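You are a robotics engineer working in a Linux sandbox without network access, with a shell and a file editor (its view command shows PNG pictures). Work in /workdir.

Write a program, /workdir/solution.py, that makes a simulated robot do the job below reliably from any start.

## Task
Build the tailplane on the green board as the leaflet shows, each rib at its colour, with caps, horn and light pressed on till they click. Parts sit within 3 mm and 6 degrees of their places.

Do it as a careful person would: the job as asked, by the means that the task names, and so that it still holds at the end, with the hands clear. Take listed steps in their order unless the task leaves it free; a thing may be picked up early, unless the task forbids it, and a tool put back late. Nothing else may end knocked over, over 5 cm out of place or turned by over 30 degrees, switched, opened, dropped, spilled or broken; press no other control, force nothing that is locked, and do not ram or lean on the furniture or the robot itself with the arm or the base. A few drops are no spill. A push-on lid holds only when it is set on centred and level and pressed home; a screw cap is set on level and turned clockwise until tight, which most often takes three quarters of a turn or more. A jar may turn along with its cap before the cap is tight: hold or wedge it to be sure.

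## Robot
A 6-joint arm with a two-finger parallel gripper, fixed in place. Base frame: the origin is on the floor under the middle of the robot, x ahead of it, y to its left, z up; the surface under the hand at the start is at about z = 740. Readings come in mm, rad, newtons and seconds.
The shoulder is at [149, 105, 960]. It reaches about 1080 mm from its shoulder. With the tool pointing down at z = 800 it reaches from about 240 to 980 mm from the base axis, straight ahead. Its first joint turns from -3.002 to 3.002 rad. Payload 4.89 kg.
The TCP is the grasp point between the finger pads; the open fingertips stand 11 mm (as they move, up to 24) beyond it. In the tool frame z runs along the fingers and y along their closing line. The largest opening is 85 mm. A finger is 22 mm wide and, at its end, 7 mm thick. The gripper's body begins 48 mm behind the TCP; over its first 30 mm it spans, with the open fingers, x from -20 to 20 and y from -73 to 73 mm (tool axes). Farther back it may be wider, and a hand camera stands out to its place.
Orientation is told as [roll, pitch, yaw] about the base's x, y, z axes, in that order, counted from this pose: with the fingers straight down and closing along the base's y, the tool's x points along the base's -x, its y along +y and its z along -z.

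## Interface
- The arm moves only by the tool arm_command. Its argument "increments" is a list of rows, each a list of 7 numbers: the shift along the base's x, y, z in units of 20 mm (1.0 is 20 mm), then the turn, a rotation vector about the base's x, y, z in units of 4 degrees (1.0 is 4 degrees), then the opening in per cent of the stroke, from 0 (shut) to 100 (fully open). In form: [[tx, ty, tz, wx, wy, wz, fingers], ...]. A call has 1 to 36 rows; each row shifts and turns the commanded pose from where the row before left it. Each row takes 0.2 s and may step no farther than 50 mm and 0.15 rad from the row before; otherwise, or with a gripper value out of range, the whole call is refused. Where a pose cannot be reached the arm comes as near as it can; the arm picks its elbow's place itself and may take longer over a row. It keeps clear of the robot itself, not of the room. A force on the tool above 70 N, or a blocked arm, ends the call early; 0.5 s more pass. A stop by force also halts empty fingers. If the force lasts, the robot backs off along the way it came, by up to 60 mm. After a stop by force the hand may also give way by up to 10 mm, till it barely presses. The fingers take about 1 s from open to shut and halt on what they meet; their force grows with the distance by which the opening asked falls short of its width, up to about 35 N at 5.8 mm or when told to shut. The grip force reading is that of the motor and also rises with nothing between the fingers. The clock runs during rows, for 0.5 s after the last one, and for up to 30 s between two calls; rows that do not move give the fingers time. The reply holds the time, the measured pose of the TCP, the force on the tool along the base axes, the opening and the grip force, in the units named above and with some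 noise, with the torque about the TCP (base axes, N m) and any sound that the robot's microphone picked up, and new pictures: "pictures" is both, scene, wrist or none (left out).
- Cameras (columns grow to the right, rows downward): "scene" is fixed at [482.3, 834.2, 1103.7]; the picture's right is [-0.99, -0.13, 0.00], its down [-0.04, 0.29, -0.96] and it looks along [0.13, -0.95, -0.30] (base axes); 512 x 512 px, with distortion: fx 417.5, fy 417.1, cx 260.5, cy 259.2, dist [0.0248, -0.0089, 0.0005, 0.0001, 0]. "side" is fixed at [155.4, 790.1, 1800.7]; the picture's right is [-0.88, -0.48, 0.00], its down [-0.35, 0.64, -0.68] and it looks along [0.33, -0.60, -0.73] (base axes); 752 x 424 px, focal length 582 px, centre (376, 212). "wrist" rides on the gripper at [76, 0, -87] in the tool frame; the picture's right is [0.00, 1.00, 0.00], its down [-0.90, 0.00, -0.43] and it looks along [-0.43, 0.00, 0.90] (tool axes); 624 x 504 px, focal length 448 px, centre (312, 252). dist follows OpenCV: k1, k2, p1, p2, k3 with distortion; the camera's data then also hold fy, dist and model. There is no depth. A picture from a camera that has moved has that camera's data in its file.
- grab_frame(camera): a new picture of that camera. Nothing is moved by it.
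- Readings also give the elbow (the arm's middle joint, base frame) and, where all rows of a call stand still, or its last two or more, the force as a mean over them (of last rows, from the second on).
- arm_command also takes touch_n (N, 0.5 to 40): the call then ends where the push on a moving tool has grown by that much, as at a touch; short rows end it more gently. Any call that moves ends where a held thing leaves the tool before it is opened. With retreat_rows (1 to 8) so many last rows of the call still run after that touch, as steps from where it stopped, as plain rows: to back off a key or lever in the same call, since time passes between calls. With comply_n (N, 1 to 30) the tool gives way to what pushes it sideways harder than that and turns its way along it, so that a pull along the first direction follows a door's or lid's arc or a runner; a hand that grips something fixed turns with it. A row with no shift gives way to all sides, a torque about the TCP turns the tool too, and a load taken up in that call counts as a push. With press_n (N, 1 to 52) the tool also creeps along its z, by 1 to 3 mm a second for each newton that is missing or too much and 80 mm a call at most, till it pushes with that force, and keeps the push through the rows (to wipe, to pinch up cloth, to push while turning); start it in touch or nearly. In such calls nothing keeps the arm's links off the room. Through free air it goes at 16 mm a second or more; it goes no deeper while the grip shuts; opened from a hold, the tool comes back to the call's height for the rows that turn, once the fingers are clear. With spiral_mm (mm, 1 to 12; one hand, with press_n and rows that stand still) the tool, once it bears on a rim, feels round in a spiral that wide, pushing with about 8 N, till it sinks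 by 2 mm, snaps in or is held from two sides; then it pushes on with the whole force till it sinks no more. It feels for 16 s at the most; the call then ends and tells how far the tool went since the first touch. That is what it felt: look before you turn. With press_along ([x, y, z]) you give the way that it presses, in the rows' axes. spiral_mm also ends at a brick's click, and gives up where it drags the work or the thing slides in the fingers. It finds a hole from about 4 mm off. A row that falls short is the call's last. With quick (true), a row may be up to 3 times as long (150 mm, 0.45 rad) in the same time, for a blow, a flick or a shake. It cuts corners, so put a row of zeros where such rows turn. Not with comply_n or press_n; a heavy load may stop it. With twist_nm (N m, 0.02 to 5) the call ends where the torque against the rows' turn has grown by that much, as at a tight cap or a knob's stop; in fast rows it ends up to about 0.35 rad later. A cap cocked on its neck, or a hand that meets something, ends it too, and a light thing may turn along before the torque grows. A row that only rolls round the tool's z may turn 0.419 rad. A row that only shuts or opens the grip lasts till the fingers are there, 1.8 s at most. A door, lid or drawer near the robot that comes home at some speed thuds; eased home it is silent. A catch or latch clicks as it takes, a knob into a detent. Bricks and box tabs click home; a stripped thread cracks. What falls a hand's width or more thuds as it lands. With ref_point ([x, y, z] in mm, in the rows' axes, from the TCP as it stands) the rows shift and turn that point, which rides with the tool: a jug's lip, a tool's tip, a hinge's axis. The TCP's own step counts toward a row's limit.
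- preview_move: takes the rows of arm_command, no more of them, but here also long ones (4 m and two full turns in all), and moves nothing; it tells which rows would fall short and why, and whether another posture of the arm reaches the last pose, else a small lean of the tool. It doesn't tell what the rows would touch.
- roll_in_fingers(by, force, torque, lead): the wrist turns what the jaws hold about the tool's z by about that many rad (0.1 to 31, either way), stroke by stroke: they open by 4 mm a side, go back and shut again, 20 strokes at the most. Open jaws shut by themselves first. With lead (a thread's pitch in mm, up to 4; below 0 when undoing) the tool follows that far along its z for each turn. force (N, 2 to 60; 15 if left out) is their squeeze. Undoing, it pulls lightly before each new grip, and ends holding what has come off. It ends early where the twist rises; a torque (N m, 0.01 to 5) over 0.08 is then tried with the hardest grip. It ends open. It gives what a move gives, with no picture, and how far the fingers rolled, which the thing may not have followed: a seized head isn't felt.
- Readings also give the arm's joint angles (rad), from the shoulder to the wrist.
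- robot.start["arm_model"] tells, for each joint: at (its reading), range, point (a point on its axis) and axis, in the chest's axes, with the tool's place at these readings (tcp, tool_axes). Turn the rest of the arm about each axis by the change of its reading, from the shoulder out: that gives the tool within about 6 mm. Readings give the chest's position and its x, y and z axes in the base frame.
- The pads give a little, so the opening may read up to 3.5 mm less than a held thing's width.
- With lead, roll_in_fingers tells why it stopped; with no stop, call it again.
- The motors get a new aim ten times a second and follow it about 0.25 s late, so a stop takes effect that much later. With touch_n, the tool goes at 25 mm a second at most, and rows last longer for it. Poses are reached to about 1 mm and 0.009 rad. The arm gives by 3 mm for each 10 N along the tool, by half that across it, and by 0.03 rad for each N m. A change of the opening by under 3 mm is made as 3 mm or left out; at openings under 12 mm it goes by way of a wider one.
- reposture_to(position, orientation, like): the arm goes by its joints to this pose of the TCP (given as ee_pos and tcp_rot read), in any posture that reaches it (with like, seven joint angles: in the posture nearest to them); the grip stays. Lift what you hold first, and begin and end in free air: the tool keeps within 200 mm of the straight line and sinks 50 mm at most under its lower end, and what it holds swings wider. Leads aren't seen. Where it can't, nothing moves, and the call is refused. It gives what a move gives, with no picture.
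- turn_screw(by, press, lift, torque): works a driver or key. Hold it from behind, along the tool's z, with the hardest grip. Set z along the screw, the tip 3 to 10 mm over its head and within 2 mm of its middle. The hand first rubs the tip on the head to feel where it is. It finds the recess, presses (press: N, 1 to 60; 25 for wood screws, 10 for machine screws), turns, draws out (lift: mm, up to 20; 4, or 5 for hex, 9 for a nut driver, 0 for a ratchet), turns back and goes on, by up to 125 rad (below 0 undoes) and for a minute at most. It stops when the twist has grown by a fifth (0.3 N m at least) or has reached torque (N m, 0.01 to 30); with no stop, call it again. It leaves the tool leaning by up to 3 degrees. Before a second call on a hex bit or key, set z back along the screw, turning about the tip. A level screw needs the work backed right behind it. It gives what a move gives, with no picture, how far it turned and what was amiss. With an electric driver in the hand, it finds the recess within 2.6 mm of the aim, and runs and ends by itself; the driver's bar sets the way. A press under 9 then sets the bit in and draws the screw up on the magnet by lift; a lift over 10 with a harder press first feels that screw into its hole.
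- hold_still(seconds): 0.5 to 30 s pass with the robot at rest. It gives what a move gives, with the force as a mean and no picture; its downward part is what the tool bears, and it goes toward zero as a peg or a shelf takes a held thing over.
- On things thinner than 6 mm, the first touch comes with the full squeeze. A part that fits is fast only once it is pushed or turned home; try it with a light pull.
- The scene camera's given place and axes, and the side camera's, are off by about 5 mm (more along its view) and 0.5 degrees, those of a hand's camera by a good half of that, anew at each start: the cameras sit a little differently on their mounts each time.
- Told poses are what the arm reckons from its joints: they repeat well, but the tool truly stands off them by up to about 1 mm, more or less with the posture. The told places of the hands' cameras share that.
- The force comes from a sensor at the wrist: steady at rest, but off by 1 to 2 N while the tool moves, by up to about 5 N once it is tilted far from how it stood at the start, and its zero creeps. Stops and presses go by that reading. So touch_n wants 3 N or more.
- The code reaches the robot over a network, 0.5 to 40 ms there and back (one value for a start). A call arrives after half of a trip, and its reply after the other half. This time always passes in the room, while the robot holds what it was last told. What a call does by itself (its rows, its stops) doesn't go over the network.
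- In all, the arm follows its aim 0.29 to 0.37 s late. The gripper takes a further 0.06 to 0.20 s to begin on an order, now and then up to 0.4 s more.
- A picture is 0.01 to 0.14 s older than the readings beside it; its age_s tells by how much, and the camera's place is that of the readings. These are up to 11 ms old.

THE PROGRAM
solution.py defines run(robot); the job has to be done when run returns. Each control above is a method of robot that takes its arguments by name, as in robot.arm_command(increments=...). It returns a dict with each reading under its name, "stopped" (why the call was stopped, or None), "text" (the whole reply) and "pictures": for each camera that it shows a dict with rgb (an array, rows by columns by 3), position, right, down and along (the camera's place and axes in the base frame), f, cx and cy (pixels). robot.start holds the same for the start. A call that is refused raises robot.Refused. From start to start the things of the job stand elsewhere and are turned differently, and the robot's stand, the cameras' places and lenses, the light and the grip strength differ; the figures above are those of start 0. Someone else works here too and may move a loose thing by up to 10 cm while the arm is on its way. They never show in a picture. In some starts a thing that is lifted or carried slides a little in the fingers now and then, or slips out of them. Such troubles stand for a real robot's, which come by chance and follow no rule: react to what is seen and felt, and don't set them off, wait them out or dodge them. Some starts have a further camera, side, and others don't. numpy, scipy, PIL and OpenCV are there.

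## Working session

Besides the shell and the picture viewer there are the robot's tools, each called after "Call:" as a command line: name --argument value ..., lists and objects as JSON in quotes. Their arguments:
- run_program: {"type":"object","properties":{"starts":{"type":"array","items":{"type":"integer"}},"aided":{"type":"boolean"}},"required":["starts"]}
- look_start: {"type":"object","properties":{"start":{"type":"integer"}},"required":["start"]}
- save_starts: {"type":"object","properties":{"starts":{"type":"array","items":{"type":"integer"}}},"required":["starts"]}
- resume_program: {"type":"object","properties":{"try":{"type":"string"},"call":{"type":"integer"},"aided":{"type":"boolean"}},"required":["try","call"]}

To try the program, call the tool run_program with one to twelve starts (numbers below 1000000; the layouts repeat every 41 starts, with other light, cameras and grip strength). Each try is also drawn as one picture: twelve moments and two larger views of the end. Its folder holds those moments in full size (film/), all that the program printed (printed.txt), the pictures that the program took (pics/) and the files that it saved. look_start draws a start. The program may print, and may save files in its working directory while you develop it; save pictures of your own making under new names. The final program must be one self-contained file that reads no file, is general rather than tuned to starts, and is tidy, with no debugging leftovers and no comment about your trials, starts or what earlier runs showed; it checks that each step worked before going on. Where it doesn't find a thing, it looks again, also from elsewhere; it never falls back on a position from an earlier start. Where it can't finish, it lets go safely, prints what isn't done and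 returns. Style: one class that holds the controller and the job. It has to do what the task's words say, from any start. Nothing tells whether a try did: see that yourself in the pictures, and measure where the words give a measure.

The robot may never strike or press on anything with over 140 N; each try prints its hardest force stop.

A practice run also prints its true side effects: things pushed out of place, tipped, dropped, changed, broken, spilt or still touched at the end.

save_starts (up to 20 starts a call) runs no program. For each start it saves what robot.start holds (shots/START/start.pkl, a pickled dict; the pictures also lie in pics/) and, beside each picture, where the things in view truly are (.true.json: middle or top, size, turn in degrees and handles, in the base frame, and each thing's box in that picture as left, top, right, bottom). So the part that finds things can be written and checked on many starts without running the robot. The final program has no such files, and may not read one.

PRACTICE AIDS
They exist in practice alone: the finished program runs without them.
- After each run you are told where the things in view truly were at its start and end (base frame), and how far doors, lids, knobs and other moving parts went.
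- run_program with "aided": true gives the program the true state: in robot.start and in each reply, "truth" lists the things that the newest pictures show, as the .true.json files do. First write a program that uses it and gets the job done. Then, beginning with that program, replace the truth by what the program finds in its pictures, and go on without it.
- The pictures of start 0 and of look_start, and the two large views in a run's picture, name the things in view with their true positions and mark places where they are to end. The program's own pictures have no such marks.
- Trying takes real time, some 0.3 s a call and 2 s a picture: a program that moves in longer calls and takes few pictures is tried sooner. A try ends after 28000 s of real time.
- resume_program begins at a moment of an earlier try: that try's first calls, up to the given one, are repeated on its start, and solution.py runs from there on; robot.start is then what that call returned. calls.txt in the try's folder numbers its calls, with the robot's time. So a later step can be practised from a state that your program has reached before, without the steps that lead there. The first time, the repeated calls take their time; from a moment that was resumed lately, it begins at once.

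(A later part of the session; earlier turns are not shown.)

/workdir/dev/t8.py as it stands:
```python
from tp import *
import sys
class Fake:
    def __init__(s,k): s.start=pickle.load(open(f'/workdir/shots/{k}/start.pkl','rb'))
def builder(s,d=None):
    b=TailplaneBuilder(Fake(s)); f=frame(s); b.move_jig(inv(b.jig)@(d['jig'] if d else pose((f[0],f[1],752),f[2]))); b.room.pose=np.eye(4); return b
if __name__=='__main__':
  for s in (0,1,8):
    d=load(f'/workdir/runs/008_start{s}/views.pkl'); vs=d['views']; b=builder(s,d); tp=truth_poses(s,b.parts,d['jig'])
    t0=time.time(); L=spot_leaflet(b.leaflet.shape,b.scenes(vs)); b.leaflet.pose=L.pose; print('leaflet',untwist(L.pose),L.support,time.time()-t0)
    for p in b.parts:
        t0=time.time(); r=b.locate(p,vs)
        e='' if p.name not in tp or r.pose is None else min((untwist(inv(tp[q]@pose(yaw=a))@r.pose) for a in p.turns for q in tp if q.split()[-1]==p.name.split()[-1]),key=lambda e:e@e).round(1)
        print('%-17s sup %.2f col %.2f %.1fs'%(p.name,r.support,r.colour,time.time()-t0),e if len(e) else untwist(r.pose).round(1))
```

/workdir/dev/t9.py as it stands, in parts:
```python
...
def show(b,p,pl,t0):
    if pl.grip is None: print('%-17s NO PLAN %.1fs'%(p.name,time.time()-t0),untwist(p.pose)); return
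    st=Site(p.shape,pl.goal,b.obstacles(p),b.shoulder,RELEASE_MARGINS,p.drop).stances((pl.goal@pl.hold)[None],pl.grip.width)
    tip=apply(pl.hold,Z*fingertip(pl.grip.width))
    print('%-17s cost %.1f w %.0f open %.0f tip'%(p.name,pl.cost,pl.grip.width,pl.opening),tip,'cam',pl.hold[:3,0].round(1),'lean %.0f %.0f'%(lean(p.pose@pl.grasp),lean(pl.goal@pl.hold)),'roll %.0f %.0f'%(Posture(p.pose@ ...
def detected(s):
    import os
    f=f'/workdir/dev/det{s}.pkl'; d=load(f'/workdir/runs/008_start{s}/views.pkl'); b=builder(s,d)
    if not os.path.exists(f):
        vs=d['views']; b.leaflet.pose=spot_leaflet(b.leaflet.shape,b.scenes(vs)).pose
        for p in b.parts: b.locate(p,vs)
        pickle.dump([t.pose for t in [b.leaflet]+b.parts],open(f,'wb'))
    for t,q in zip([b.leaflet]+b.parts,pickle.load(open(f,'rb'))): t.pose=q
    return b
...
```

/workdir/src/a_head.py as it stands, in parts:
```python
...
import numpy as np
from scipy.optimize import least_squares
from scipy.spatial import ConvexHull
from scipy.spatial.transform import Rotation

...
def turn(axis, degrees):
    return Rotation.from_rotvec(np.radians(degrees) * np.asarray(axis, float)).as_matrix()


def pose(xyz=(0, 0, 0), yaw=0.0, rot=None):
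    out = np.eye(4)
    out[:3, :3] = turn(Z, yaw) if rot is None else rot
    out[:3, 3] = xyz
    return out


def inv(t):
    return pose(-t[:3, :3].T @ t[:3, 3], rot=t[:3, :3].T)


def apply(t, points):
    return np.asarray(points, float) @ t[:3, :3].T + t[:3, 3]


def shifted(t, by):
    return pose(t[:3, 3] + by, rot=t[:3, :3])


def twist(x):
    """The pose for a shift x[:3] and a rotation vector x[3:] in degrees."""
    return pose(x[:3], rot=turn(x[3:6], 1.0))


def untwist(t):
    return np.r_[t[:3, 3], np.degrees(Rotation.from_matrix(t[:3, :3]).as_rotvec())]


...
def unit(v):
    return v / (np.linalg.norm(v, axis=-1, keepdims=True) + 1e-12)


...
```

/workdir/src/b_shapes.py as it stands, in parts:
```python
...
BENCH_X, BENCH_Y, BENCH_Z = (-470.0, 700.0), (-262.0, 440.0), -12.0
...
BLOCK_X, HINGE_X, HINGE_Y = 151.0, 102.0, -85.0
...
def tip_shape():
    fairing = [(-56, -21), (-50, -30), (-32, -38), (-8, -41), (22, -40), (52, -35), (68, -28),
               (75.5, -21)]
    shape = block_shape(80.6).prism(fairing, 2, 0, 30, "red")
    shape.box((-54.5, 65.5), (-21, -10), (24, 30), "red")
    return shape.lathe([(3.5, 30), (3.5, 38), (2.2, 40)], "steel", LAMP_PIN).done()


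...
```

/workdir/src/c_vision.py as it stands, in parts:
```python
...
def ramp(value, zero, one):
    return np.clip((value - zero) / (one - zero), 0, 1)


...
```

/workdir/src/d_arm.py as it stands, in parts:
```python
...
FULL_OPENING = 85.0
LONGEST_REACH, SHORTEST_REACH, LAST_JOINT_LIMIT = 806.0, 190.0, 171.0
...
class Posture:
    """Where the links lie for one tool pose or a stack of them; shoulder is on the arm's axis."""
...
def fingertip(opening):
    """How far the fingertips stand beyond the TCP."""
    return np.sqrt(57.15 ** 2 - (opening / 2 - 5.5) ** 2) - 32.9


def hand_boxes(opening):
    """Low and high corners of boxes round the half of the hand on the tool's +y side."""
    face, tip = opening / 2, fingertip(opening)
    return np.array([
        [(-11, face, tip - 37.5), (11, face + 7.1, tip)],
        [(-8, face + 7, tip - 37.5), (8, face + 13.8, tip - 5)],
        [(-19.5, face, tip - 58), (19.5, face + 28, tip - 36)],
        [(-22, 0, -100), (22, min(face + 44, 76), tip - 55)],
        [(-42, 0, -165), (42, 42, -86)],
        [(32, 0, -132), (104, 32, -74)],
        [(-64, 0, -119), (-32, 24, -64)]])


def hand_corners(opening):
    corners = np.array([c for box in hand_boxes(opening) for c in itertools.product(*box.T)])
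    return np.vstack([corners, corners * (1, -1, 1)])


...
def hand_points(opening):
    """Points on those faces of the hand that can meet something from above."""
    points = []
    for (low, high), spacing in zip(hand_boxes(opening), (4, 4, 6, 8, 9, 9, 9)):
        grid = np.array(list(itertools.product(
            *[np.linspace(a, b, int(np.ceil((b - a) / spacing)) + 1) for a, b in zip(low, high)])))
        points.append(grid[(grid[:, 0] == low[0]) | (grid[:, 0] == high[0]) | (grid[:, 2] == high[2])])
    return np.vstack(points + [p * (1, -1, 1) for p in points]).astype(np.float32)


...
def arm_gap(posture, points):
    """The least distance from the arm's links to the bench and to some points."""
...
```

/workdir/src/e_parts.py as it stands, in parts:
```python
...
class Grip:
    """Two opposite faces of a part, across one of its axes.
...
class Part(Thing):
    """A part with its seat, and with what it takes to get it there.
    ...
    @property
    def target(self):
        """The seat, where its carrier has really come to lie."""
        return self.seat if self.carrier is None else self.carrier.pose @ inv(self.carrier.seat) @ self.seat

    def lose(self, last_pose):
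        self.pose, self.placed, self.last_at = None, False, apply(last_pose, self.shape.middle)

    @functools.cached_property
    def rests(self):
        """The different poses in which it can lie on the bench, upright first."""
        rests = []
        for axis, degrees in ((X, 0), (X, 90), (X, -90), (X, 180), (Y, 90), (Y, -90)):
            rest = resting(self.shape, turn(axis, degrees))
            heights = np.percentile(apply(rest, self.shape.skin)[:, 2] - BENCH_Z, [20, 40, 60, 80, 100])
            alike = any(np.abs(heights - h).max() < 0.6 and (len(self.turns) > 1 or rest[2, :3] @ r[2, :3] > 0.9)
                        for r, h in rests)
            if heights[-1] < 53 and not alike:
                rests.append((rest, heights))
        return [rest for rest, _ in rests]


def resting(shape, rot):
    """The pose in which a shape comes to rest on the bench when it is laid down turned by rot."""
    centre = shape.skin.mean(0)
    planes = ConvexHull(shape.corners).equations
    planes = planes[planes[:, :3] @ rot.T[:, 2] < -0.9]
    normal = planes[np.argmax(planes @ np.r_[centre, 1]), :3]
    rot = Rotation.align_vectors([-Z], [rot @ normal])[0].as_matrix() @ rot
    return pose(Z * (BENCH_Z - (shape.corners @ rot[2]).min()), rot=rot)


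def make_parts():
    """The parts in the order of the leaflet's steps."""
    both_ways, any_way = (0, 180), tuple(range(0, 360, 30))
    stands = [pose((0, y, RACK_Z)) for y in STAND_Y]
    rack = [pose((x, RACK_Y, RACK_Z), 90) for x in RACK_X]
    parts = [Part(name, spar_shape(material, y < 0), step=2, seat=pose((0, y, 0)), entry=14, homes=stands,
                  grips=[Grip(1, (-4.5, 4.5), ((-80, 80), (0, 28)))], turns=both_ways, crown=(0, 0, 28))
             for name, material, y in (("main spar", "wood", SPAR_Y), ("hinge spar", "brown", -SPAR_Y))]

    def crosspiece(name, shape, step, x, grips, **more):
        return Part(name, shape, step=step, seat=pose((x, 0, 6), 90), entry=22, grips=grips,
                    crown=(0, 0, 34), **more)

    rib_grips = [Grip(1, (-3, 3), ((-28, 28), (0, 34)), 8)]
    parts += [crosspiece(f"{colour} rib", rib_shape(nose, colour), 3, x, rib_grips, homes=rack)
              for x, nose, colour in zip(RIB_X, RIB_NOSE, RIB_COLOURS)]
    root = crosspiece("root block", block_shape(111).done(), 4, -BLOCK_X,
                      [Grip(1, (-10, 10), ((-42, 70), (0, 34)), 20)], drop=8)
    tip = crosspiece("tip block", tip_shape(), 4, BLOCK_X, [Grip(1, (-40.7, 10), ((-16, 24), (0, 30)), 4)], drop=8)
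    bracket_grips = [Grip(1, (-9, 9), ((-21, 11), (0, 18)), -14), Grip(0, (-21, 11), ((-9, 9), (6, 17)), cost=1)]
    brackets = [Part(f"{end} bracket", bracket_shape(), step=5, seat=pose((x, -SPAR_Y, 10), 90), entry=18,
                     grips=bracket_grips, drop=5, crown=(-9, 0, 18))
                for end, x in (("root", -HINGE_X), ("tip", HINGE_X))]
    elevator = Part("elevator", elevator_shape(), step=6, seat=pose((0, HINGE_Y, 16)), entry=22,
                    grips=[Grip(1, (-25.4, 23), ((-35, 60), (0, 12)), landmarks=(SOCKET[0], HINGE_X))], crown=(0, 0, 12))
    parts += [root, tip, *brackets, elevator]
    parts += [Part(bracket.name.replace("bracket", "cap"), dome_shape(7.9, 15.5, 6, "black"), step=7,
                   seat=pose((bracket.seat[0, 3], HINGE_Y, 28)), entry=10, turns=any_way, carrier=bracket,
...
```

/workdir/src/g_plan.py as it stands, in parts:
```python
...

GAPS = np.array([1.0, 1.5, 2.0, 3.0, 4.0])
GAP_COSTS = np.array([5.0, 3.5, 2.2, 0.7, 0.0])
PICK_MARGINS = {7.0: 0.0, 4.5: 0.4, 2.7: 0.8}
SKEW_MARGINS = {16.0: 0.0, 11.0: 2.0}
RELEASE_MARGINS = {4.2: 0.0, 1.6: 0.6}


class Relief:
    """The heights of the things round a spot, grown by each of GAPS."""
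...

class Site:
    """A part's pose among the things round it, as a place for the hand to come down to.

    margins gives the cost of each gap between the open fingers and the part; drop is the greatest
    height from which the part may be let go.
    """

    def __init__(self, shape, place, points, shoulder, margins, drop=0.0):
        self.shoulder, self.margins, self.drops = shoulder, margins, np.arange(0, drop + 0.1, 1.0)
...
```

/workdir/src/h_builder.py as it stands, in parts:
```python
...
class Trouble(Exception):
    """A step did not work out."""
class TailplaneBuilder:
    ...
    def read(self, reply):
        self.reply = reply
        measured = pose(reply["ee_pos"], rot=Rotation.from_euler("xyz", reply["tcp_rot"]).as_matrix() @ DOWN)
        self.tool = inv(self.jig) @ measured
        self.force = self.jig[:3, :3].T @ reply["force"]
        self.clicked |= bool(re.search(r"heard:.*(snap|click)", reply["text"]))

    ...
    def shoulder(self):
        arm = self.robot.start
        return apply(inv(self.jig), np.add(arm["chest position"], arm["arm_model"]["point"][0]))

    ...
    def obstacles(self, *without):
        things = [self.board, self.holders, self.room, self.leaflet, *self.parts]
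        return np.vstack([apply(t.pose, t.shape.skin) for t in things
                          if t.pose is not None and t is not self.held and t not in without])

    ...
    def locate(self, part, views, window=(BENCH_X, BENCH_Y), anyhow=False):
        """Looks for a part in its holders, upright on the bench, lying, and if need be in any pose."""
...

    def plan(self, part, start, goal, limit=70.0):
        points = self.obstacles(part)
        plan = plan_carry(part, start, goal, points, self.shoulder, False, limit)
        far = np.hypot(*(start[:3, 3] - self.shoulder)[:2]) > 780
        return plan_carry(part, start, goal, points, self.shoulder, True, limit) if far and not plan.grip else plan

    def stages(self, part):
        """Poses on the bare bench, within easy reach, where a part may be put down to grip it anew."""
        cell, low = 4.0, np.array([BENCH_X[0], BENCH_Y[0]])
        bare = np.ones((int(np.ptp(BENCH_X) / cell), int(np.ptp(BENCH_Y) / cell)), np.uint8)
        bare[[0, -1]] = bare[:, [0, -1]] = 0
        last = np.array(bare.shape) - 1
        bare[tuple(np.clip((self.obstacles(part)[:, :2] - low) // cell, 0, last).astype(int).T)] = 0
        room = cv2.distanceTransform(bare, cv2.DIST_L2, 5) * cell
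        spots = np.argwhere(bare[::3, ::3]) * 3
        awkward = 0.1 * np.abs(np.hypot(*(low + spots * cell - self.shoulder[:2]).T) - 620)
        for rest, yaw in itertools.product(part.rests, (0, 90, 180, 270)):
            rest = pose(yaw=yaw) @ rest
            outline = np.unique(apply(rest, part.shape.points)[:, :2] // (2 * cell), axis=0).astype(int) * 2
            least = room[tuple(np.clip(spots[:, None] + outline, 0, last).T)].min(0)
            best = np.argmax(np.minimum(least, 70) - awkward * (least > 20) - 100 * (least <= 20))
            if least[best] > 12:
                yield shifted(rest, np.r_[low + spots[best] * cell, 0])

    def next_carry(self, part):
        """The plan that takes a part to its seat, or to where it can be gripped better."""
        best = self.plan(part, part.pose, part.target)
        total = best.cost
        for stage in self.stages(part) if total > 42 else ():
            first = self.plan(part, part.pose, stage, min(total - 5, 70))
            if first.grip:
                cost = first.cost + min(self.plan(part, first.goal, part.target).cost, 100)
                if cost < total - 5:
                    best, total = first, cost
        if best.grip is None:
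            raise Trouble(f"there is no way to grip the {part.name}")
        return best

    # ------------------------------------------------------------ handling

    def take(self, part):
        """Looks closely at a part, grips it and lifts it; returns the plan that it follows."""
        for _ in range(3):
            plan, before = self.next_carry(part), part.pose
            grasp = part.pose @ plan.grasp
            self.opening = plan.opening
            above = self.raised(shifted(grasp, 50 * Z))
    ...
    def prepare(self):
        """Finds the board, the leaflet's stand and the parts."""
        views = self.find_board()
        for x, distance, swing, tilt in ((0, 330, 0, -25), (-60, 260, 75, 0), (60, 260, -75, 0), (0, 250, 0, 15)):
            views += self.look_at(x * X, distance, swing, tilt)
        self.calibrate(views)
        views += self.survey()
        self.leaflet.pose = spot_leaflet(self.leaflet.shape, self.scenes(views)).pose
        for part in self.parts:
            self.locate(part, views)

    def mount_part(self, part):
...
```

```bash
cd /workdir; python - <<'EOF'
import re
def sub(path,old,new,count=1):
    s=open(path).read(); assert s.count(old)>=1,(path,old); open(path,'w').write(s.replace(old,new,count))
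sub('src/a_head.py','from scipy.optimize import least_squares\n','from scipy.optimize import least_squares\nfrom scipy.sparse.csgraph import dijkstra\n')
sub('src/d_arm.py','''        [(32, 0, -132), (104, 32, -74)],
        [(-64, 0, -119), (-32, 24, -64)]])''','''        [(32, 0, -132), (88, 32, -81)],
        [(80, 0, -132), (100, 32, -95)],
        [(-58, 0, -119), (-32, 24, -71)]])''')
sub('src/d_arm.py','(4, 4, 6, 8, 9, 9, 9)','(4, 4, 6, 8, 9, 9, 9, 9)')
s=open('src/g_plan.py').read()
head=s[:s.index('class Site:')]
head=head.replace('''GAPS = np.array([1.0, 1.5, 2.0, 3.0, 4.0])
GAP_COSTS = np.array([5.0, 3.5, 2.2, 0.7, 0.0])
PICK_MARGINS = {7.0: 0.0, 4.5: 0.4, 2.7: 0.8}''','''GAPS = np.array([0.0, 1.0, 1.5, 2.0, 3.0, 4.0])
GAP_COSTS = np.array([25.0, 5.0, 3.5, 2.2, 0.7, 0.0])
PICK_MARGINS = {7.0: 0.0, 4.5: 0.4, 2.7: 0.8, 1.8: 3.0}''').replace('''RELEASE_MARGINS = {4.2: 0.0, 1.6: 0.6}
''','''RELEASE_MARGINS = {4.2: 0.0, 1.6: 0.6}
REGRIP_COST = 12.0
''')
open('src/g_plan.py','w').write(head+'''def posture_costs(tools, width, shoulder, drop=0.0):
    """The costs of a stack of tool poses as far as they don't depend on the things round about."""
    costs = np.full(tools.shape[:-2], np.inf)
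    upright = (tools[..., 2, 2] < -0.3) & (np.abs(tools[..., 2, 1]) < 0.6)
    tools = tools[upright]
    lowest = (tools[:, 2, :3] @ hand_corners(width).T).min(1) + tools[:, 2, 3] + drop
    lifted = tools.copy()
    lifted[:, 2, 3] += 70
    posture = Posture(tools, shoulder)
    possible = posture.reachable & Posture(lifted, shoulder).reachable & (lowest > BENCH_Z + 1.2)
    leaning = np.degrees(np.arccos(np.minimum(-tools[:, 2, 2], 1)))
    costs[upright] = np.where(possible, 0.08 * leaning + 0.001 * leaning ** 2 + 0.004 * np.abs(posture.roll)
                              + 4 * ramp(np.abs(posture.roll), 158, LAST_JOINT_LIMIT), np.inf)
    return costs


class Site:
    """A part's pose among the things round it, as a place for the hand to come down to.

    margins gives the cost of each gap between the open fingers and the part; drop is the greatest
    height from which the part may be let go.
    """

    def __init__(self, shape, place, points, shoulder, margins, drop=0.0):
        self.shoulder, self.margins, self.drops = shoulder, margins, np.arange(0, drop + 0.1, 1.0)
        own = apply(place, shape.skin)
        window = own.min(0) - 200, own.max(0) + 200
        self.tall = points[points[:, 2] > 70]
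        self.others = Relief(points, *window)
        self.everything = self.others if margins is RELEASE_MARGINS else Relief(np.vstack([points, own]), *window)

    def stances(self, tools, width):
        """For each tool pose, the least cost for want of room, and the opening and drop that give it."""
        table = np.full((len(tools), len(self.margins), len(self.drops)), np.inf)
        shut = self.others.spare(tools, width)
        some = shut[:, 0] + self.drops[-1] > 0
        openings = np.minimum(width + 2 * np.array(list(self.margins)), FULL_OPENING)
        for i, (opening, cost) in enumerate(zip(openings, self.margins.values())):
            deep = tools[some] @ pose(Z * max(0, fingertip(width) - fingertip(opening)))
            spare = np.minimum(shut[some], self.everything.spare(deep, opening))
            table[some, i] = (np.where(spare[..., None] + self.drops > 0, GAP_COSTS[:, None], np.inf).min(1)
                              + cost + 0.5 * self.drops)
        table = table.reshape(len(tools), table[:1].size)
        margin, drop = np.divmod(table.argmin(1), len(self.drops))
        return table.min(1), openings[margin], self.drops[drop]

    def choose(self, tools, rough, width, limits):
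        """For each row of tool poses, the cost, column and opening of the best one below the row's limit."""
        worth = rough < limits[:, None]
        costs, openings = np.full((2, *rough.shape), np.inf)
        if worth.any():
            costs[worth], openings[worth], _ = self.stances(tools[worth], width)
        best = np.arange(len(rough)), (costs + rough).argmin(1)
        return (costs + rough)[best], best[1], openings[best]

    def admits(self, tool):
        posture = Posture(tool, self.shoulder)
        return posture.reachable and arm_gap(posture, self.tall) >= 0


@dataclass
class Plan:
    """A carry: hold is the tool's pose in the part's frame, grasp the same before the fingers shut."""
    cost: float = np.inf
    grip: Grip = None
    hold: np.ndarray = None
    grasp: np.ndarray = None
    opening: float = FULL_OPENING
    goal: np.ndarray = None
    seating: bool = False


def plan_carry(part, start, goal, points, shoulder, seating, skewed=False):
    """The cheapest way to take a part from one pose to another in a single grasp.

    A skewed grasp lets the fingers turn the part as they shut, which reaches farther.
    """
    drop = part.drop * seating
    source = Site(part.shape, start, points, shoulder, SKEW_MARGINS if skewed else PICK_MARGINS)
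    target = Site(part.shape, goal, points, shoulder, RELEASE_MARGINS, drop)
    turns = np.array([pose(yaw=yaw) for yaw in part.turns])
    angles = list(itertools.product((-20, -10, 0, 10, 20), (-20, 0, 20))) if skewed else [(0, 0)]
    best = Plan(60.0)
    for grip in part.grips:
        holds, costs = grip.holds(part.shape)
        pads = pose(Z * (fingertip(grip.width) - 5))
        skews = np.array([pads @ twist((0, 0, 0, tip, 0, spin)) @ inv(pads) for tip, spin in angles])
        places = goal @ turns @ holds[:, None]
        place_costs = posture_costs(places, grip.width, shoulder, drop)
        useful = costs + place_costs.min(1) < best.cost
        holds, costs, places, place_costs = (a[useful] for a in (holds, costs, places, place_costs))
        grasps = (turns[:, None] @ holds[:, None, None] @ skews).reshape(len(holds), len(turns) * len(skews), 4, 4)
        pick_costs = (posture_costs(start @ grasps, grip.width, shoulder)
                      + np.tile(0.2 * np.linalg.norm(angles, axis=1), len(turns)))
        bounds = costs + pick_costs.min(1) + place_costs.min(1)
        order = np.argsort(bounds)
        for batch in np.array_split(order, len(order) * len(turns) // 240 + 1):
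            if not len(batch) or bounds[batch[0]] > best.cost - 0.2:
                break
            left = best.cost - costs[batch]
            place, placed, _ = target.choose(places[batch], place_costs[batch], grip.width,
                                             left - pick_costs[batch].min(1))
            pick, picked, opening = source.choose(start @ grasps[batch], pick_costs[batch], grip.width, left - place)
            totals = costs[batch] + place + pick
            for k in np.argsort(totals):
                if totals[k] >= best.cost:
                    break
                i, spin = batch[k], turns[picked[k] // len(skews)]
                if source.admits(start @ grasps[i, picked[k]]) and target.admits(places[i, placed[k]]):
                    best = Plan(totals[k], grip, spin @ holds[i], grasps[i, picked[k]], opening[k],
                                goal @ turns[placed[k]] @ inv(spin), seating)
    return best if best.grip else Plan()


def plan_chain(part, stages, points, shoulder, skewed=False):
    """The first carry of the cheapest chain that takes a part to its seat by way of some stages.

    Carries are worked out in full only once their rough cost puts them on the best chain.
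    """
    places = [part.pose, *stages, part.target]
    last = len(places) - 1
    drawn_in = shifted(part.pose, -60 * skewed * unit((part.pose[:3, 3] - shoulder) * (1, 1, 0)))
    turns = np.array([pose(yaw=yaw) for yaw in part.turns])
    costs = np.full((last + 1, last + 1), np.inf)
    for grip in part.grips:
        holds, own = grip.holds(part.shape)
        rough = np.array([posture_costs(place @ turns @ holds[:, None], grip.width, shoulder,
                                        part.drop * (i == last)).min(1) for i, place in enumerate([drawn_in, *places[1:]])])
        costs = np.minimum(costs, [(own + row + rough).min(1) for row in rough])
    costs, plans = costs + REGRIP_COST + 4, {}
    while True:
        before = dijkstra(costs, indices=0, return_predecessors=True)[1]
        if before[last] < 0:
            return Plan()
        chain = [last]
        while chain[0] > 0:
            chain.insert(0, before[chain[0]])
        unknown = [pair for pair in zip(chain, chain[1:]) if pair not in plans]
        if not unknown:
            return plans[0, chain[1]]
        i, j = unknown[0]
        plans[i, j] = plan_carry(part, places[i], places[j], points, shoulder, j == last, skewed and i == 0)
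        costs[i, j] = plans[i, j].cost + REGRIP_COST


''')
s=open('src/h_builder.py').read()
a=s.index('    def plan(self, part, start'); b=s.index('    # ------------------------------------------------------------ handling')
s=s[:a]+'''    def stages(self, part):
        """Poses on the bare bench, within easy reach, where a part may be put down to grip it anew."""
        cell, low = 4.0, np.array([BENCH_X[0], BENCH_Y[0]])
        bare = np.ones((int(np.ptp(BENCH_X) / cell), int(np.ptp(BENCH_Y) / cell)), np.uint8)
        bare[[0, -1]] = bare[:, [0, -1]] = 0
        last = np.array(bare.shape) - 1
        bare[tuple(np.clip((self.obstacles(part)[:, :2] - low) // cell, 0, last).astype(int).T)] = 0
        room = cv2.distanceTransform(bare, cv2.DIST_L2, 5) * cell
        spots = np.argwhere(bare[::3, ::3]) * 3
        off_reach = np.abs(np.hypot(*(low + spots * cell - self.shoulder[:2]).T) - 600)
        spots, off_reach = spots[off_reach < 200], off_reach[off_reach < 200]
        stages = []
        for rest, yaw in itertools.product(part.rests, (0, 90, 180, 270)):
            rest = pose(yaw=yaw) @ rest
            rest = shifted(rest, -apply(rest, part.shape.middle) * (1, 1, 0))
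            outline = np.unique(apply(rest, part.shape.points)[:, :2] // (2 * cell), axis=0).astype(int) * 2 + 1
            least = room[tuple(np.clip(spots[:, None] + outline, 0, last).T)].min(0)
            best = np.argmax(np.minimum(least, 80) * (1 - off_reach / 400))
            if least[best] > 12:
                stages.append(shifted(rest, np.r_[low + spots[best] * cell, 0]))
        return stages

    def next_carry(self, part):
        """The plan that takes a part to its seat, or to where it can be gripped better."""
        points = self.obstacles(part)
        plan = plan_carry(part, part.pose, part.target, points, self.shoulder, True)
        if plan.cost < 20:
            return plan
        for skewed in (False, True):
            plan = plan_chain(part, self.stages(part), points, self.shoulder, skewed)
            if plan.grip:
                return plan
        raise Trouble(f"there is no way to grip the {part.name}")

'''+s[b:]
open('src/h_builder.py','w').write(s)
EOF
cat > dev/t12.py <<'EOF'
from t9 import *
import sys
_pc=plan_carry; cnt=[0]
def plan_carry2(*a,**k): cnt[0]+=1; return _pc(*a,**k)
plan_chain.__globals__['plan_carry']=plan_carry2
def chain(b,p):
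    for k in range(5):
        t0=time.time(); cnt[0]=0
        try: pl=b.next_carry(p)
        except Trouble as e: print(e,'%.0fs'%(time.time()-t0),cnt,untwist(p.pose)); return
        show(b,p,pl,t0); print('      goal',untwist(pl.goal).round(),cnt,'skew' if not np.allclose(pl.hold,pl.grasp) else '')
        if pl.seating: return
        p.pose=pl.goal
if __name__=='__main__':
  for s in (0,1,8):
    b=detected(s)
    for p in b.parts:
        if p.name in('horn','root block'): print(s,untwist(p.pose).round()); chain(b,p)
        p.pose=p.seat
EOF
cd dev; python t12.py
```

```text
0 [-324.  167.  -12.    0.   -0. -100.]
root block        cost 11.3 w 20 open 34 tip [20.   0.  23.5] cam [-1.  0.  0.] lean 0 0 roll -164 -7 rel 23 drop 7.0 c 7.6  1.1s
      goal [-151.    0.    6.    0.    0.   90.] [1] 
0 [ 309. -189.   -3.  101.  -21.  -17.]
horn              cost 12.5 w 15 open 24 tip [ -0.   -8.  -13.5] cam [0.  0.2 1. ] lean 2 2 roll -30 6 rel 23 drop 0.0 c 0.0  9.4s
      goal [-302.   12.   -3.  102.   -0.    0.] [24] 
horn              cost 57.5 w 24 open 38 tip [0.  0.  9.7] cam [-0.  -0.3  0.9] lean 32 70 roll 6 -71 rel 32 drop 5.0 c 27.5  5.1s
      goal [-51. -87.  28.   0.   0.  90.] [20] 
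1 [-329.   38.  -12.    0.    0.   89.]
root block        cost 9.1 w 20 open 34 tip [20.   0.  23.5] cam [-1.  0.  0.] lean 0 0 roll 20 6 rel 23 drop 7.0 c 7.6  1.3s
      goal [-151.    0.    6.    0.    0.   90.] [1] 
1 [ 421. -182.   -3.   84.   69.   56.]
horn              cost 4.6 w 24 open 38 tip [-0.  -4.   3.7] cam [-0.  -0.2 -1. ] lean 2 2 roll 50 -50 rel 32 drop 0.0 c 0.0  9.7s
      goal [ 466. -164.   -3.    0.  140.  113.] [16] 
horn              cost 22.5 w 24 open 38 tip [0.  4.  0.7] cam [ 0.   0.8 -0.6] lean 62 40 roll -20 43 rel 32 drop 0.0 c 0.0  1.1s
      goal [ 466. -166.   -3.    0.    0.   90.] [4] 
horn              cost 0.4 w 6 open 20 tip [ 0.   0.  10.5] cam [-1.  0.  0.] lean 0 0 roll -51 -2 rel 14 drop 0.0 c 0.0  0.4s
      goal [-51. -87.  28.   0.   0.  90.] [1] 
8 [-407.   40.  -12.    0.   -0. -101.]
there is no way to grip the root block 16s [7] [-407.01   39.7   -11.97    0.     -0.01 -101.34]
8 [ 295. -215.   -3.   82.   71.   58.]
horn              cost 4.7 w 24 open 38 tip [ 0.  -4.   3.7] cam [ 0.  -0.2 -1. ] lean 2 2 roll 52 68 rel 32 drop 0.0 c 0.0  5.4s
      goal [ -12. -190.   -3.   78.   78.   63.] [20] 
horn              cost 23.0 w 24 open 38 tip [0.  2.  2.2] cam [ 0.   0.6 -0.8] lean 52 50 roll 38 -23 rel 32 drop 0.0 c 0.0  1.4s
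      goal [  -2. -190.   -3.    0.    0.  180.] [4] 
horn              cost 0.5 w 6 open 20 tip [ 0.   0.  10.5] cam [1. 0. 0.] lean 0 0 roll 68 -15 rel 14 drop 0.0 c 0.0  0.4s
      goal [-51. -87.  28.  -0.  -0. -90.] [1] 
```

```bash
cd /workdir/dev; cat > t14.py <<'EOF'
from t12 import *
import t12
def pc(part,start,goal,*a,**k):
    r=t12._pc(part,start,goal,*a,**k); print('   ',untwist(start).round(),untwist(goal).round(),a[2:],'%.1f'%r.cost); return r
plan_chain.__globals__['plan_carry']=pc
b=detected(0)
for p in b.parts:
    if p.name=='horn': chain(b,p)
    p.pose=p.seat
b=detected(8)
for p in b.parts:
    if p.name=='root block':
        print(b.shoulder,[(q.name,untwist(q.pose).round()) for q in b.parts if q.pose[0,3]<-200])
        chain(b,p); break
    p.pose=p.seat
EOF
python t14.py | cut -c1-250
```

```text
    [ 309. -189.   -3.  101.  -21.  -17.] [-51. -87.  28.   0.   0.  90.] (True,) inf
    [ 309. -189.   -3.  101.  -21.  -17.] [-51. -87.  28.   0.   0.  90.] (True, False) inf
    [ 309. -189.   -3.  101.  -21.  -17.] [-302.    2.   -3.    0.    0.  180.] (np.False_, False) inf
    [ 309. -189.   -3.  101.  -21.  -17.] [-302.    2.   -3.    0.    0.    0.] (np.False_, False) inf
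    [ 309. -189.   -3.  101.  -21.  -17.] [-302.    2.   -3.   -0.   -0.  -90.] (np.False_, False) inf
    [ 309. -189.   -3.  101.  -21.  -17.] [-302.    2.   -3.    0.    0.   90.] (np.False_, False) inf
    [ 309. -189.   -3.  101.  -21.  -17.] [-302.   12.   -3.  102.    0.    0.] (np.False_, False) 12.5
    [ 309. -189.   -3.  101.  -21.  -17.] [-302.   -8.   -3.    0.  140.  113.] (np.False_, False) 13.0
    [ 309. -189.   -3.  101.  -21.  -17.] [-324.    2.   -3.   78.   78.   63.] (np.False_, False) 12.8
    [ 309. -189.   -3.  101.  -21.  -17.] [-304.    2.   -3.   78.  -78.  -63.] (np.False_, False) 12.9
    [-302.   12.   -3.  102.    0.    0.] [-51. -87.  28.   0.   0.  90.] (True, False) 57.5
    [-302.   -8.   -3.    0.  140.  113.] [-51. -87.  28.   0.   0.  90.] (True, False) inf
    [-324.    2.   -3.   78.   78.   63.] [-51. -87.  28.   0.   0.  90.] (True, False) 57.9
    [-304.    2.   -3.   78.  -78.  -63.] [-51. -87.  28.   0.   0.  90.] (True, False) 57.9
    [-304.    2.   -3.   78.  -78.  -63.] [-302.    2.   -3.    0.    0.  180.] (np.False_, False) inf
    [-304.    2.   -3.   78.  -78.  -63.] [-302.    2.   -3.    0.    0.    0.] (np.False_, False) inf
    [-324.    2.   -3.   78.   78.   63.] [-302.    2.   -3.    0.    0.  180.] (np.False_, False) 51.6
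    [-324.    2.   -3.   78.   78.   63.] [-302.    2.   -3.    0.    0.    0.] (np.False_, False) 51.6
    [-304.    2.   -3.   78.  -78.  -63.] [-302.    2.   -3.   -0.   -0.  -90.] (np.False_, False) inf
    [-304.    2.   -3.   78.  -78.  -63.] [-302.    2.   -3.    0.    0.   90.] (np.False_, False) inf
    [-324.    2.   -3.   78.   78.   63.] [-302.    2.   -3.   -0.   -0.  -90.] (np.False_, False) inf
    [-324.    2.   -3.   78.   78.   63.] [-302.    2.   -3.    0.    0.   90.] (np.False_, False) inf
    [-302.   12.   -3.  102.    0.    0.] [-302.    2.   -3.   -0.   -0.  -90.] (np.False_, False) inf
    [-302.   12.   -3.  102.    0.    0.] [-302.    2.   -3.    0.    0.   90.] (np.False_, False) inf
horn              cost 12.5 w 15 open 24 tip [ -0.   -8.  -13.5] cam [0.  0.2 1. ] lean 2 2 roll -30 6 rel 23 drop 0.0 c 0.0  8.6s
      goal [-302.   12.   -3.  102.   -0.    0.] [0] 
    [-302.   12.   -3.  102.   -0.    0.] [-51. -87.  28.   0.   0.  90.] (True,) 57.5
    [-302.   12.   -3.  102.   -0.    0.] [-51. -87.  28.   0.   0.  90.] (True, False) 57.5
    [-302.   12.   -3.  102.   -0.    0.] [-302.    2.   -3.   -0.   -0.  -90.] (np.False_, False) inf
    [-302.   12.   -3.  102.   -0.    0.] [-302.    2.   -3.    0.    0.   90.] (np.False_, False) inf
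    [-302.   12.   -3.  102.   -0.    0.] [-302.   12.   -3.  102.    0.    0.] (np.False_, False) 4.3
    [-302.   12.   -3.  102.    0.    0.] [-51. -87.  28.   0.   0.  90.] (True, False) 57.5
    [-302.   12.   -3.  102.   -0.    0.] [-324.    2.   -3.   78.   78.   63.] (np.False_, False) 4.6
    [-324.    2.   -3.   78.   78.   63.] [-51. -87.  28.   0.   0.  90.] (True, False) 57.9
    [-302.   12.   -3.  102.   -0.    0.] [-304.    2.   -3.   78.  -78.  -63.] (np.False_, False) 4.6
    [-304.    2.   -3.   78.  -78.  -63.] [-51. -87.  28.   0.   0.  90.] (True, False) 57.9
    [-304.    2.   -3.   78.  -78.  -63.] [-302.    2.   -3.    0.    0.  180.] (np.False_, False) inf
    [-304.    2.   -3.   78.  -78.  -63.] [-302.    2.   -3.    0.    0.    0.] (np.False_, False) inf
    [-324.    2.   -3.   78.   78.   63.] [-302.    2.   -3.    0.    0.  180.] (np.False_, False) 51.6
    [-324.    2.   -3.   78.   78.   63.] [-302.    2.   -3.    0.    0.    0.] (np.False_, False) 51.6
    [-304.    2.   -3.   78.  -78.  -63.] [-302.    2.   -3.   -0.   -0.  -90.] (np.False_, False) inf
    [-304.    2.   -3.   78.  -78.  -63.] [-302.    2.   -3.    0.    0.   90.] (np.False_, False) inf
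    [-324.    2.   -3.   78.   78.   63.] [-302.    2.   -3.   -0.   -0.  -90.] (np.False_, False) inf
    [-324.    2.   -3.   78.   78.   63.] [-302.    2.   -3.    0.    0.   90.] (np.False_, False) inf
    [-302.   12.   -3.  102.    0.    0.] [-302.    2.   -3.   -0.   -0.  -90.] (np.False_, False) inf
    [-302.   12.   -3.  102.    0.    0.] [-302.    2.   -3.    0.    0.   90.] (np.False_, False) inf
horn              cost 57.5 w 24 open 38 tip [0.  0.  9.7] cam [-0.  -0.3  0.9] lean 32 70 roll 6 -71 rel 32 drop 5.0 c 27.5  6.0s
      goal [-51. -87.  28.   0.   0.  90.] [0] 
[-100.3  -794.73  208.36] [('root block', array([-407.,   40.,  -12.,    0.,   -0., -101.])), ('tip block', array([-407.,   40.,  -12.,    0.,   -0., -101.])), ('root bracket', array([-331.,   37.,  -12.,    0.,    0., -123.])), ('tip bracket', array
    [-407.   40.  -12.    0.   -0. -101.] [-151.    0.    6.    0.    0.   90.] (True,) inf
    [-407.   40.  -12.    0.   -0. -101.] [-151.    0.    6.    0.    0.   90.] (True, False) inf
    [-407.   40.  -12.    0.   -0. -101.] [-318. -226.  -12.    0.    0.    0.] (np.False_, False) inf
    [-407.   40.  -12.    0.   -0. -101.] [-262. -226.  -12.    0.    0.  180.] (np.False_, False) inf
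    [-407.   40.  -12.    0.   -0. -101.] [-151.    0.    6.    0.    0.   90.] (True, np.True_) inf
    [-407.   40.  -12.    0.   -0. -101.] [-318. -226.  -12.    0.    0.    0.] (np.False_, np.True_) inf
    [-407.   40.  -12.    0.   -0. -101.] [-262. -226.  -12.    0.    0.  180.] (np.False_, np.True_) inf
there is no way to grip the root block 22s [0] [-407.01   39.7   -11.97    0.     -0.01 -101.34]
```

```bash
cd /workdir; cat > dev/ed.py <<'EOF'
def sub(path,old,new,count=1):
    path='/workdir/src/'+path if '/' not in path else path
    s=open(path).read(); assert s.count(old)>=1,(path,old); assert count!=1 or s.count(old)==1,('ambiguous',old); open(path,'w').write(s.replace(old,new))
def between(path,start,end,new):
    path='/workdir/src/'+path if '/' not in path else path
    s=open(path).read(); a=s.index(start); b=s.index(end,a+1); open(path,'w').write(s[:a]+new+s[b:])
EOF
cd dev; python - <<'EOF'
from ed import *
between('h_builder.py','    def stages(self','    def next_carry','''    def stages(self, part):
        """Poses on the bare bench, within easy reach, where a part may be put down to grip it anew."""
        cell, low = 4.0, np.array([BENCH_X[0], BENCH_Y[0]])
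        bare = np.ones((int(np.ptp(BENCH_X) / cell), int(np.ptp(BENCH_Y) / cell)), np.uint8)
        last = np.array(bare.shape) - 1
        bare[tuple(np.clip((self.obstacles(part)[:, :2] - low) // cell, 0, last).astype(int).T)] = 0
        room = np.pad(cv2.distanceTransform(bare, cv2.DIST_L2, 5)[5:-5, 5:-5], 5) * cell
        spots = np.argwhere(bare[::3, ::3]) * 3
        off_reach = np.abs(np.hypot(*(low + spots * cell - self.shoulder[:2]).T) - 600)
        spots, off_reach = spots[off_reach < 200], off_reach[off_reach < 200]
        stages = []
        for rest, yaw in itertools.product(part.rests, (0, 90, 180, 270)):
            rest = pose(yaw=yaw) @ rest
            rest = shifted(rest, -apply(rest, part.shape.middle) * (1, 1, 0))
            outline = np.unique(apply(rest, part.shape.points)[:, :2] // (2 * cell), axis=0).astype(int) * 2 + 1
            least = room[tuple(np.clip(spots[:, None] + outline, 0, last).T)].min(0)
            worth = (least > 12) * np.minimum(least, 120) * (1 - off_reach / 400)
            for _ in range(3):
                if worth.any():
                    spot = spots[worth.argmax()]
                    stages.append(shifted(rest, np.r_[low + spot * cell, 0]))
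                    worth[np.linalg.norm(spots - spot, axis=1) * cell < 200] = 0
        return stages

''')
between('e_parts.py','    @functools.cached_property\n    def rests','def make_parts','''    @functools.cached_property
    def rests(self):
        """The different poses in which it can stand or lie on the bench, upright first."""
        rests = []
        for axis, degrees in ((X, 0), (X, 90), (X, -90), (X, 180), (Y, 90), (Y, -90)):
            rest = resting(self.shape, turn(axis, degrees))
            heights = np.percentile(apply(rest, self.shape.skin)[:, 2] - BENCH_Z, [20, 40, 60, 80, 100])
            alike = any(np.abs(heights - h).max() < 0.6 and (len(self.turns) > 1 or rest[2, :3] @ r[2, :3] > 0.9)
                        for r, h in rests)
            if not alike and tipping_angle(self.shape, rest) > 4:
                rests.append((rest, heights))
        return [rest for rest, _ in rests]


def resting(shape, rot):
    """The pose in which a shape comes to rest on the bench when it is laid down turned by rot."""
    centre = shape.skin.mean(0)
    planes = ConvexHull(shape.corners).equations
    planes = planes[planes[:, :3] @ rot.T[:, 2] < -0.9]
    normal = planes[np.argmax(planes @ np.r_[centre, 1]), :3]
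    rot = Rotation.align_vectors([-Z], [rot @ normal])[0].as_matrix() @ rot
    return pose(Z * (BENCH_Z - (shape.corners @ rot[2]).min()), rot=rot)


def tipping_angle(shape, rest):
    """How far a resting shape can be tilted before it falls over."""
    corners, centre = apply(rest, shape.corners), apply(rest, shape.skin.mean(0))
    foot = ConvexHull(corners[corners[:, 2] < BENCH_Z + 0.3, :2], qhull_options="QJ")
    return np.degrees(np.arctan2(-(foot.equations @ np.r_[centre[:2], 1]).max(), centre[2] - BENCH_Z))


''')
sub('e_parts.py','''                  grips=[Grip(1, (-4.5, 4.5), ((-80, 80), (0, 28)))], turns=both_ways, crown=(0, 0, 28))''','''                  grips=spar_grips, turns=both_ways, crown=(0, 0, 28))''')
sub('e_parts.py','''    parts = [Part(name, spar_shape''','''    spar_grips = [Grip(1, (-4.5, 4.5), ((-80, 80), (0, 28))), Grip(2, (0, 28), ((-70, 70), (-4.5, 4.5)), cost=4),
                  Grip(0, (161.4, 170), ((-4.5, 4.5), (17, 26)), cost=8)]
    parts = [Part(name, spar_shape''')
sub('e_parts.py','''    rib_grips = [Grip(1, (-3, 3), ((-28, 28), (0, 34)), 8)]
''','''    rib_grips = [Grip(1, (-3, 3), ((-28, 28), (0, 34)), 8), Grip(2, (0, 34), ((-27, 27), (-3, 3)), 8, cost=4),
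                 Grip(0, (-29.6, 29.6), ((-3, 3), (24, 31)), cost=4),
                 Grip(0, (-56, -40.4), ((-3, 3), (24, 28)), cost=8)]
    over_block = Grip(2, (0, 34), ((-27, 27), (-10, 10)), 16, cost=4)
''')
sub('e_parts.py','''[Grip(1, (-10, 10), ((-42, 70), (0, 34)), 20)], drop=8)''','''[Grip(1, (-10, 10), ((-42, 70), (0, 34)), 20), over_block], drop=8)''')
sub('e_parts.py','''    tip = crosspiece("tip block", tip_shape(), 4, BLOCK_X, [Grip(1, (-40.7, 10), ((-16, 24), (0, 30)), 4)], drop=8)''','''    tip = crosspiece("tip block", tip_shape(), 4, BLOCK_X,
                     [Grip(1, (-40.7, 10), ((-16, 24), (0, 30)), 4), over_block], drop=8)''')
sub('e_parts.py','''Grip(0, (-21, 11), ((-9, 9), (6, 17)), cost=1)]''','''Grip(0, (-21, 11), ((-9, 9), (6, 17)), cost=1),
                     Grip(2, (0, 18), ((-18, -7), (-9, 9)), -12, cost=4)]''')
sub('h_builder.py','''        for part in self.parts:
            self.locate(part, views)
''','''        for part in sorted(self.parts, key=lambda part: part.name == "root block"):
            self.locate(part, views)
''')
sub('/workdir/dev/t9.py','for p in b.parts: b.locate(p,vs)','for p in sorted(b.parts,key=lambda p:p.name=="root block"): b.locate(p,vs)')
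EOF
rm det*.pkl; cat > t15.py <<'EOF'
from lib import *
for p in make_parts():
    print('%-17s'%p.name,[(r[2,:3].round(1).tolist(),round(float(tipping_angle(p.shape,r)))) for r in p.rests],[len(g.holds(p.shape)[0]) for g in p.grips])
EOF
python t15.py | cut -c1-250 | grep -v -e 'yellow\|green\|blue\|black\|tip cap\|tip bra\|rear'; python t12.py | cut -c1-200
```

```text
main spar         [([0.0, 0.0, 1.0], 18), ([0.0, 1.0, 0.0], 71), ([0.0, -1.0, 0.0], 72), ([0.0, 0.0, -1.0], 17)] [61640, 32548, 1076]
hinge spar        [([0.0, 0.0, 1.0], 19), ([0.0, 1.0, 0.0], 71), ([0.0, -1.0, 0.0], 71), ([0.0, 0.0, -1.0], 16)] [61640, 32548, 1076]
red rib           [([0.0, 0.0, 1.0], 11), ([-0.0, 1.0, -0.0], 79), ([-0.0, -1.0, -0.0], 79), ([-0.0, -0.0, -1.0], 9)] [26914, 12508, 704, 158]
white rib         [([0.0, 0.0, 1.0], 11), ([0.0, 1.0, 0.0], 79), ([0.0, -1.0, 0.0], 79), ([0.0, 0.0, -1.0], 9)] [26914, 12508, 704, 158]
root block        [([0.0, 0.0, 1.0], 32), ([0.0, 1.0, 0.0], 57), ([0.0, -1.0, 0.0], 58), ([0.0, 0.0, -1.0], 28), ([1.0, 0.0, 0.0], 7)] [51014, 17090]
tip block         [([0.0, 0.0, 1.0], 53), ([-0.0, 1.0, 0.0], 24), ([0.0, -1.0, 0.0], 37), ([0.0, -0.2, -1.0], 33), ([1.0, 0.0, 0.0], 7)] [22296, 13418]
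root bracket      [([0.0, 0.0, 1.0], 47), ([0.0, 1.0, 0.0], 39), ([0.0, -1.0, 0.0], 40), ([-0.2, -0.0, -1.0], 17), ([-1.0, 0.0, 0.0], 13)] [15382, 1164, 13106]
elevator          [([0.0, 0.0, 1.0], 76), ([-0.0, 1.0, 0.0], 14), ([0.0, -1.0, 0.0], 14), ([0.0, 0.0, -1.0], 76)] [15296]
root cap          [([0.0, 0.0, 1.0], 47), ([-0.3, 1.0, 0.0], 7), ([-0.2, -0.1, -1.0], 10)] [11422]
front stringer    [([0.0, 0.0, 1.0], 45)] [56974]
leading edge rod  [([0.0, 0.0, 1.0], 8)] [51276]
light             [([0.0, 0.0, 1.0], 45), ([-0.3, 1.0, -0.0], 7), ([-0.1, -0.1, -1.0], 9)] [12170]
horn              [([0.0, 0.0, 1.0], 17), ([0.0, 1.0, -0.2], 30), ([0.0, 0.0, -1.0], 7), ([-1.0, 0.0, -0.2], 28)] [5522, 13200, 786, 602]
0 [-324.  167.  -12.    0.   -0. -100.]
root block        cost 11.3 w 20 open 34 tip [20.   0.  23.5] cam [-1.  0.  0.] lean 0 0 roll -164 -7 rel 23 drop 7.0 c 7.6  0.8s
      goal [-151.    0.    6.    0.    0.   90.] [1] 
0 [ 309. -189.   -3.  101.  -21.  -17.]
horn              cost 13.0 w 15 open 24 tip [  0.   -8.  -13.5] cam [0.  0.2 1. ] lean 2 2 roll -30 126 rel 23 drop 0.0 c 0.0  15.9s
      goal [ 238. -224.   -3.    0.  140.  113.] [44] 
horn              cost 22.3 w 24 open 38 tip [0.  4.  0.7] cam [ 0.   0.8 -0.6] lean 62 40 roll -20 9 rel 32 drop 0.0 c 0.0  1.9s
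      goal [-338.   38.   -3.    0.    0.  180.] [4] 
horn              cost 0.6 w 6 open 20 tip [ 0.   0.  10.5] cam [-1.  0.  0.] lean 0 0 roll -82 -19 rel 14 drop 0.0 c 0.0  0.4s
      goal [-51. -87.  28.   0.   0.  90.] [1] 
1 [-329.   38.  -12.    0.    0.   89.]
root block        cost 9.1 w 20 open 34 tip [20.   0.  23.5] cam [-1.  0.  0.] lean 0 0 roll 20 6 rel 23 drop 7.0 c 7.6  1.3s
      goal [-151.    0.    6.    0.    0.   90.] [1] 
1 [ 421. -182.   -3.   84.   69.   56.]
horn              cost 4.6 w 24 open 38 tip [ 0.  -4.   3.7] cam [ 0.  -0.2 -1. ] lean 2 2 roll 50 -38 rel 32 drop 0.0 c 0.0  12.7s
      goal [ 238. -224.   -3.    0.  140.  113.] [40] 
horn              cost 22.3 w 24 open 38 tip [0.  4.  0.7] cam [ 0.   0.8 -0.6] lean 62 40 roll -13 20 rel 32 drop 0.0 c 0.0  2.2s
      goal [-338.   26.   -3.    0.    0.  180.] [4] 
horn              cost 0.5 w 6 open 20 tip [ 0.   0.  10.5] cam [-1.  0.  0.] lean 0 0 roll -70 -2 rel 14 drop 0.0 c 0.0  0.5s
      goal [-51. -87.  28.   0.   0.  90.] [1] 
8 [-322.  206.  -12.   -0.    0. -152.]
there is no way to grip the root block 2s [1] [-321.61  205.91  -12.06   -0.01    0.02 -151.94]
8 [ 295. -215.   -3.   82.   71.   58.]
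horn              cost 4.6 w 24 open 38 tip [-0.  -4.   3.7] cam [-0.  -0.2 -1. ] lean 2 2 roll 52 49 rel 32 drop 0.0 c 0.0  14.7s
      goal [ 204. -226.   -3.   78.   78.   63.] [52] 
horn              cost 23.0 w 24 open 38 tip [0.  2.  2.2] cam [ 0.   0.6 -0.8] lean 52 50 roll 25 -23 rel 32 drop 0.0 c 0.0  2.8s
      goal [  -2. -202.   -3.    0.    0.  180.] [6] 
horn              cost 0.5 w 6 open 20 tip [ 0.   0.  10.5] cam [1. 0. 0.] lean 0 0 roll 68 -15 rel 14 drop 0.0 c 0.0  0.3s
      goal [-51. -87.  28.  -0.  -0. -90.] [1] 
```

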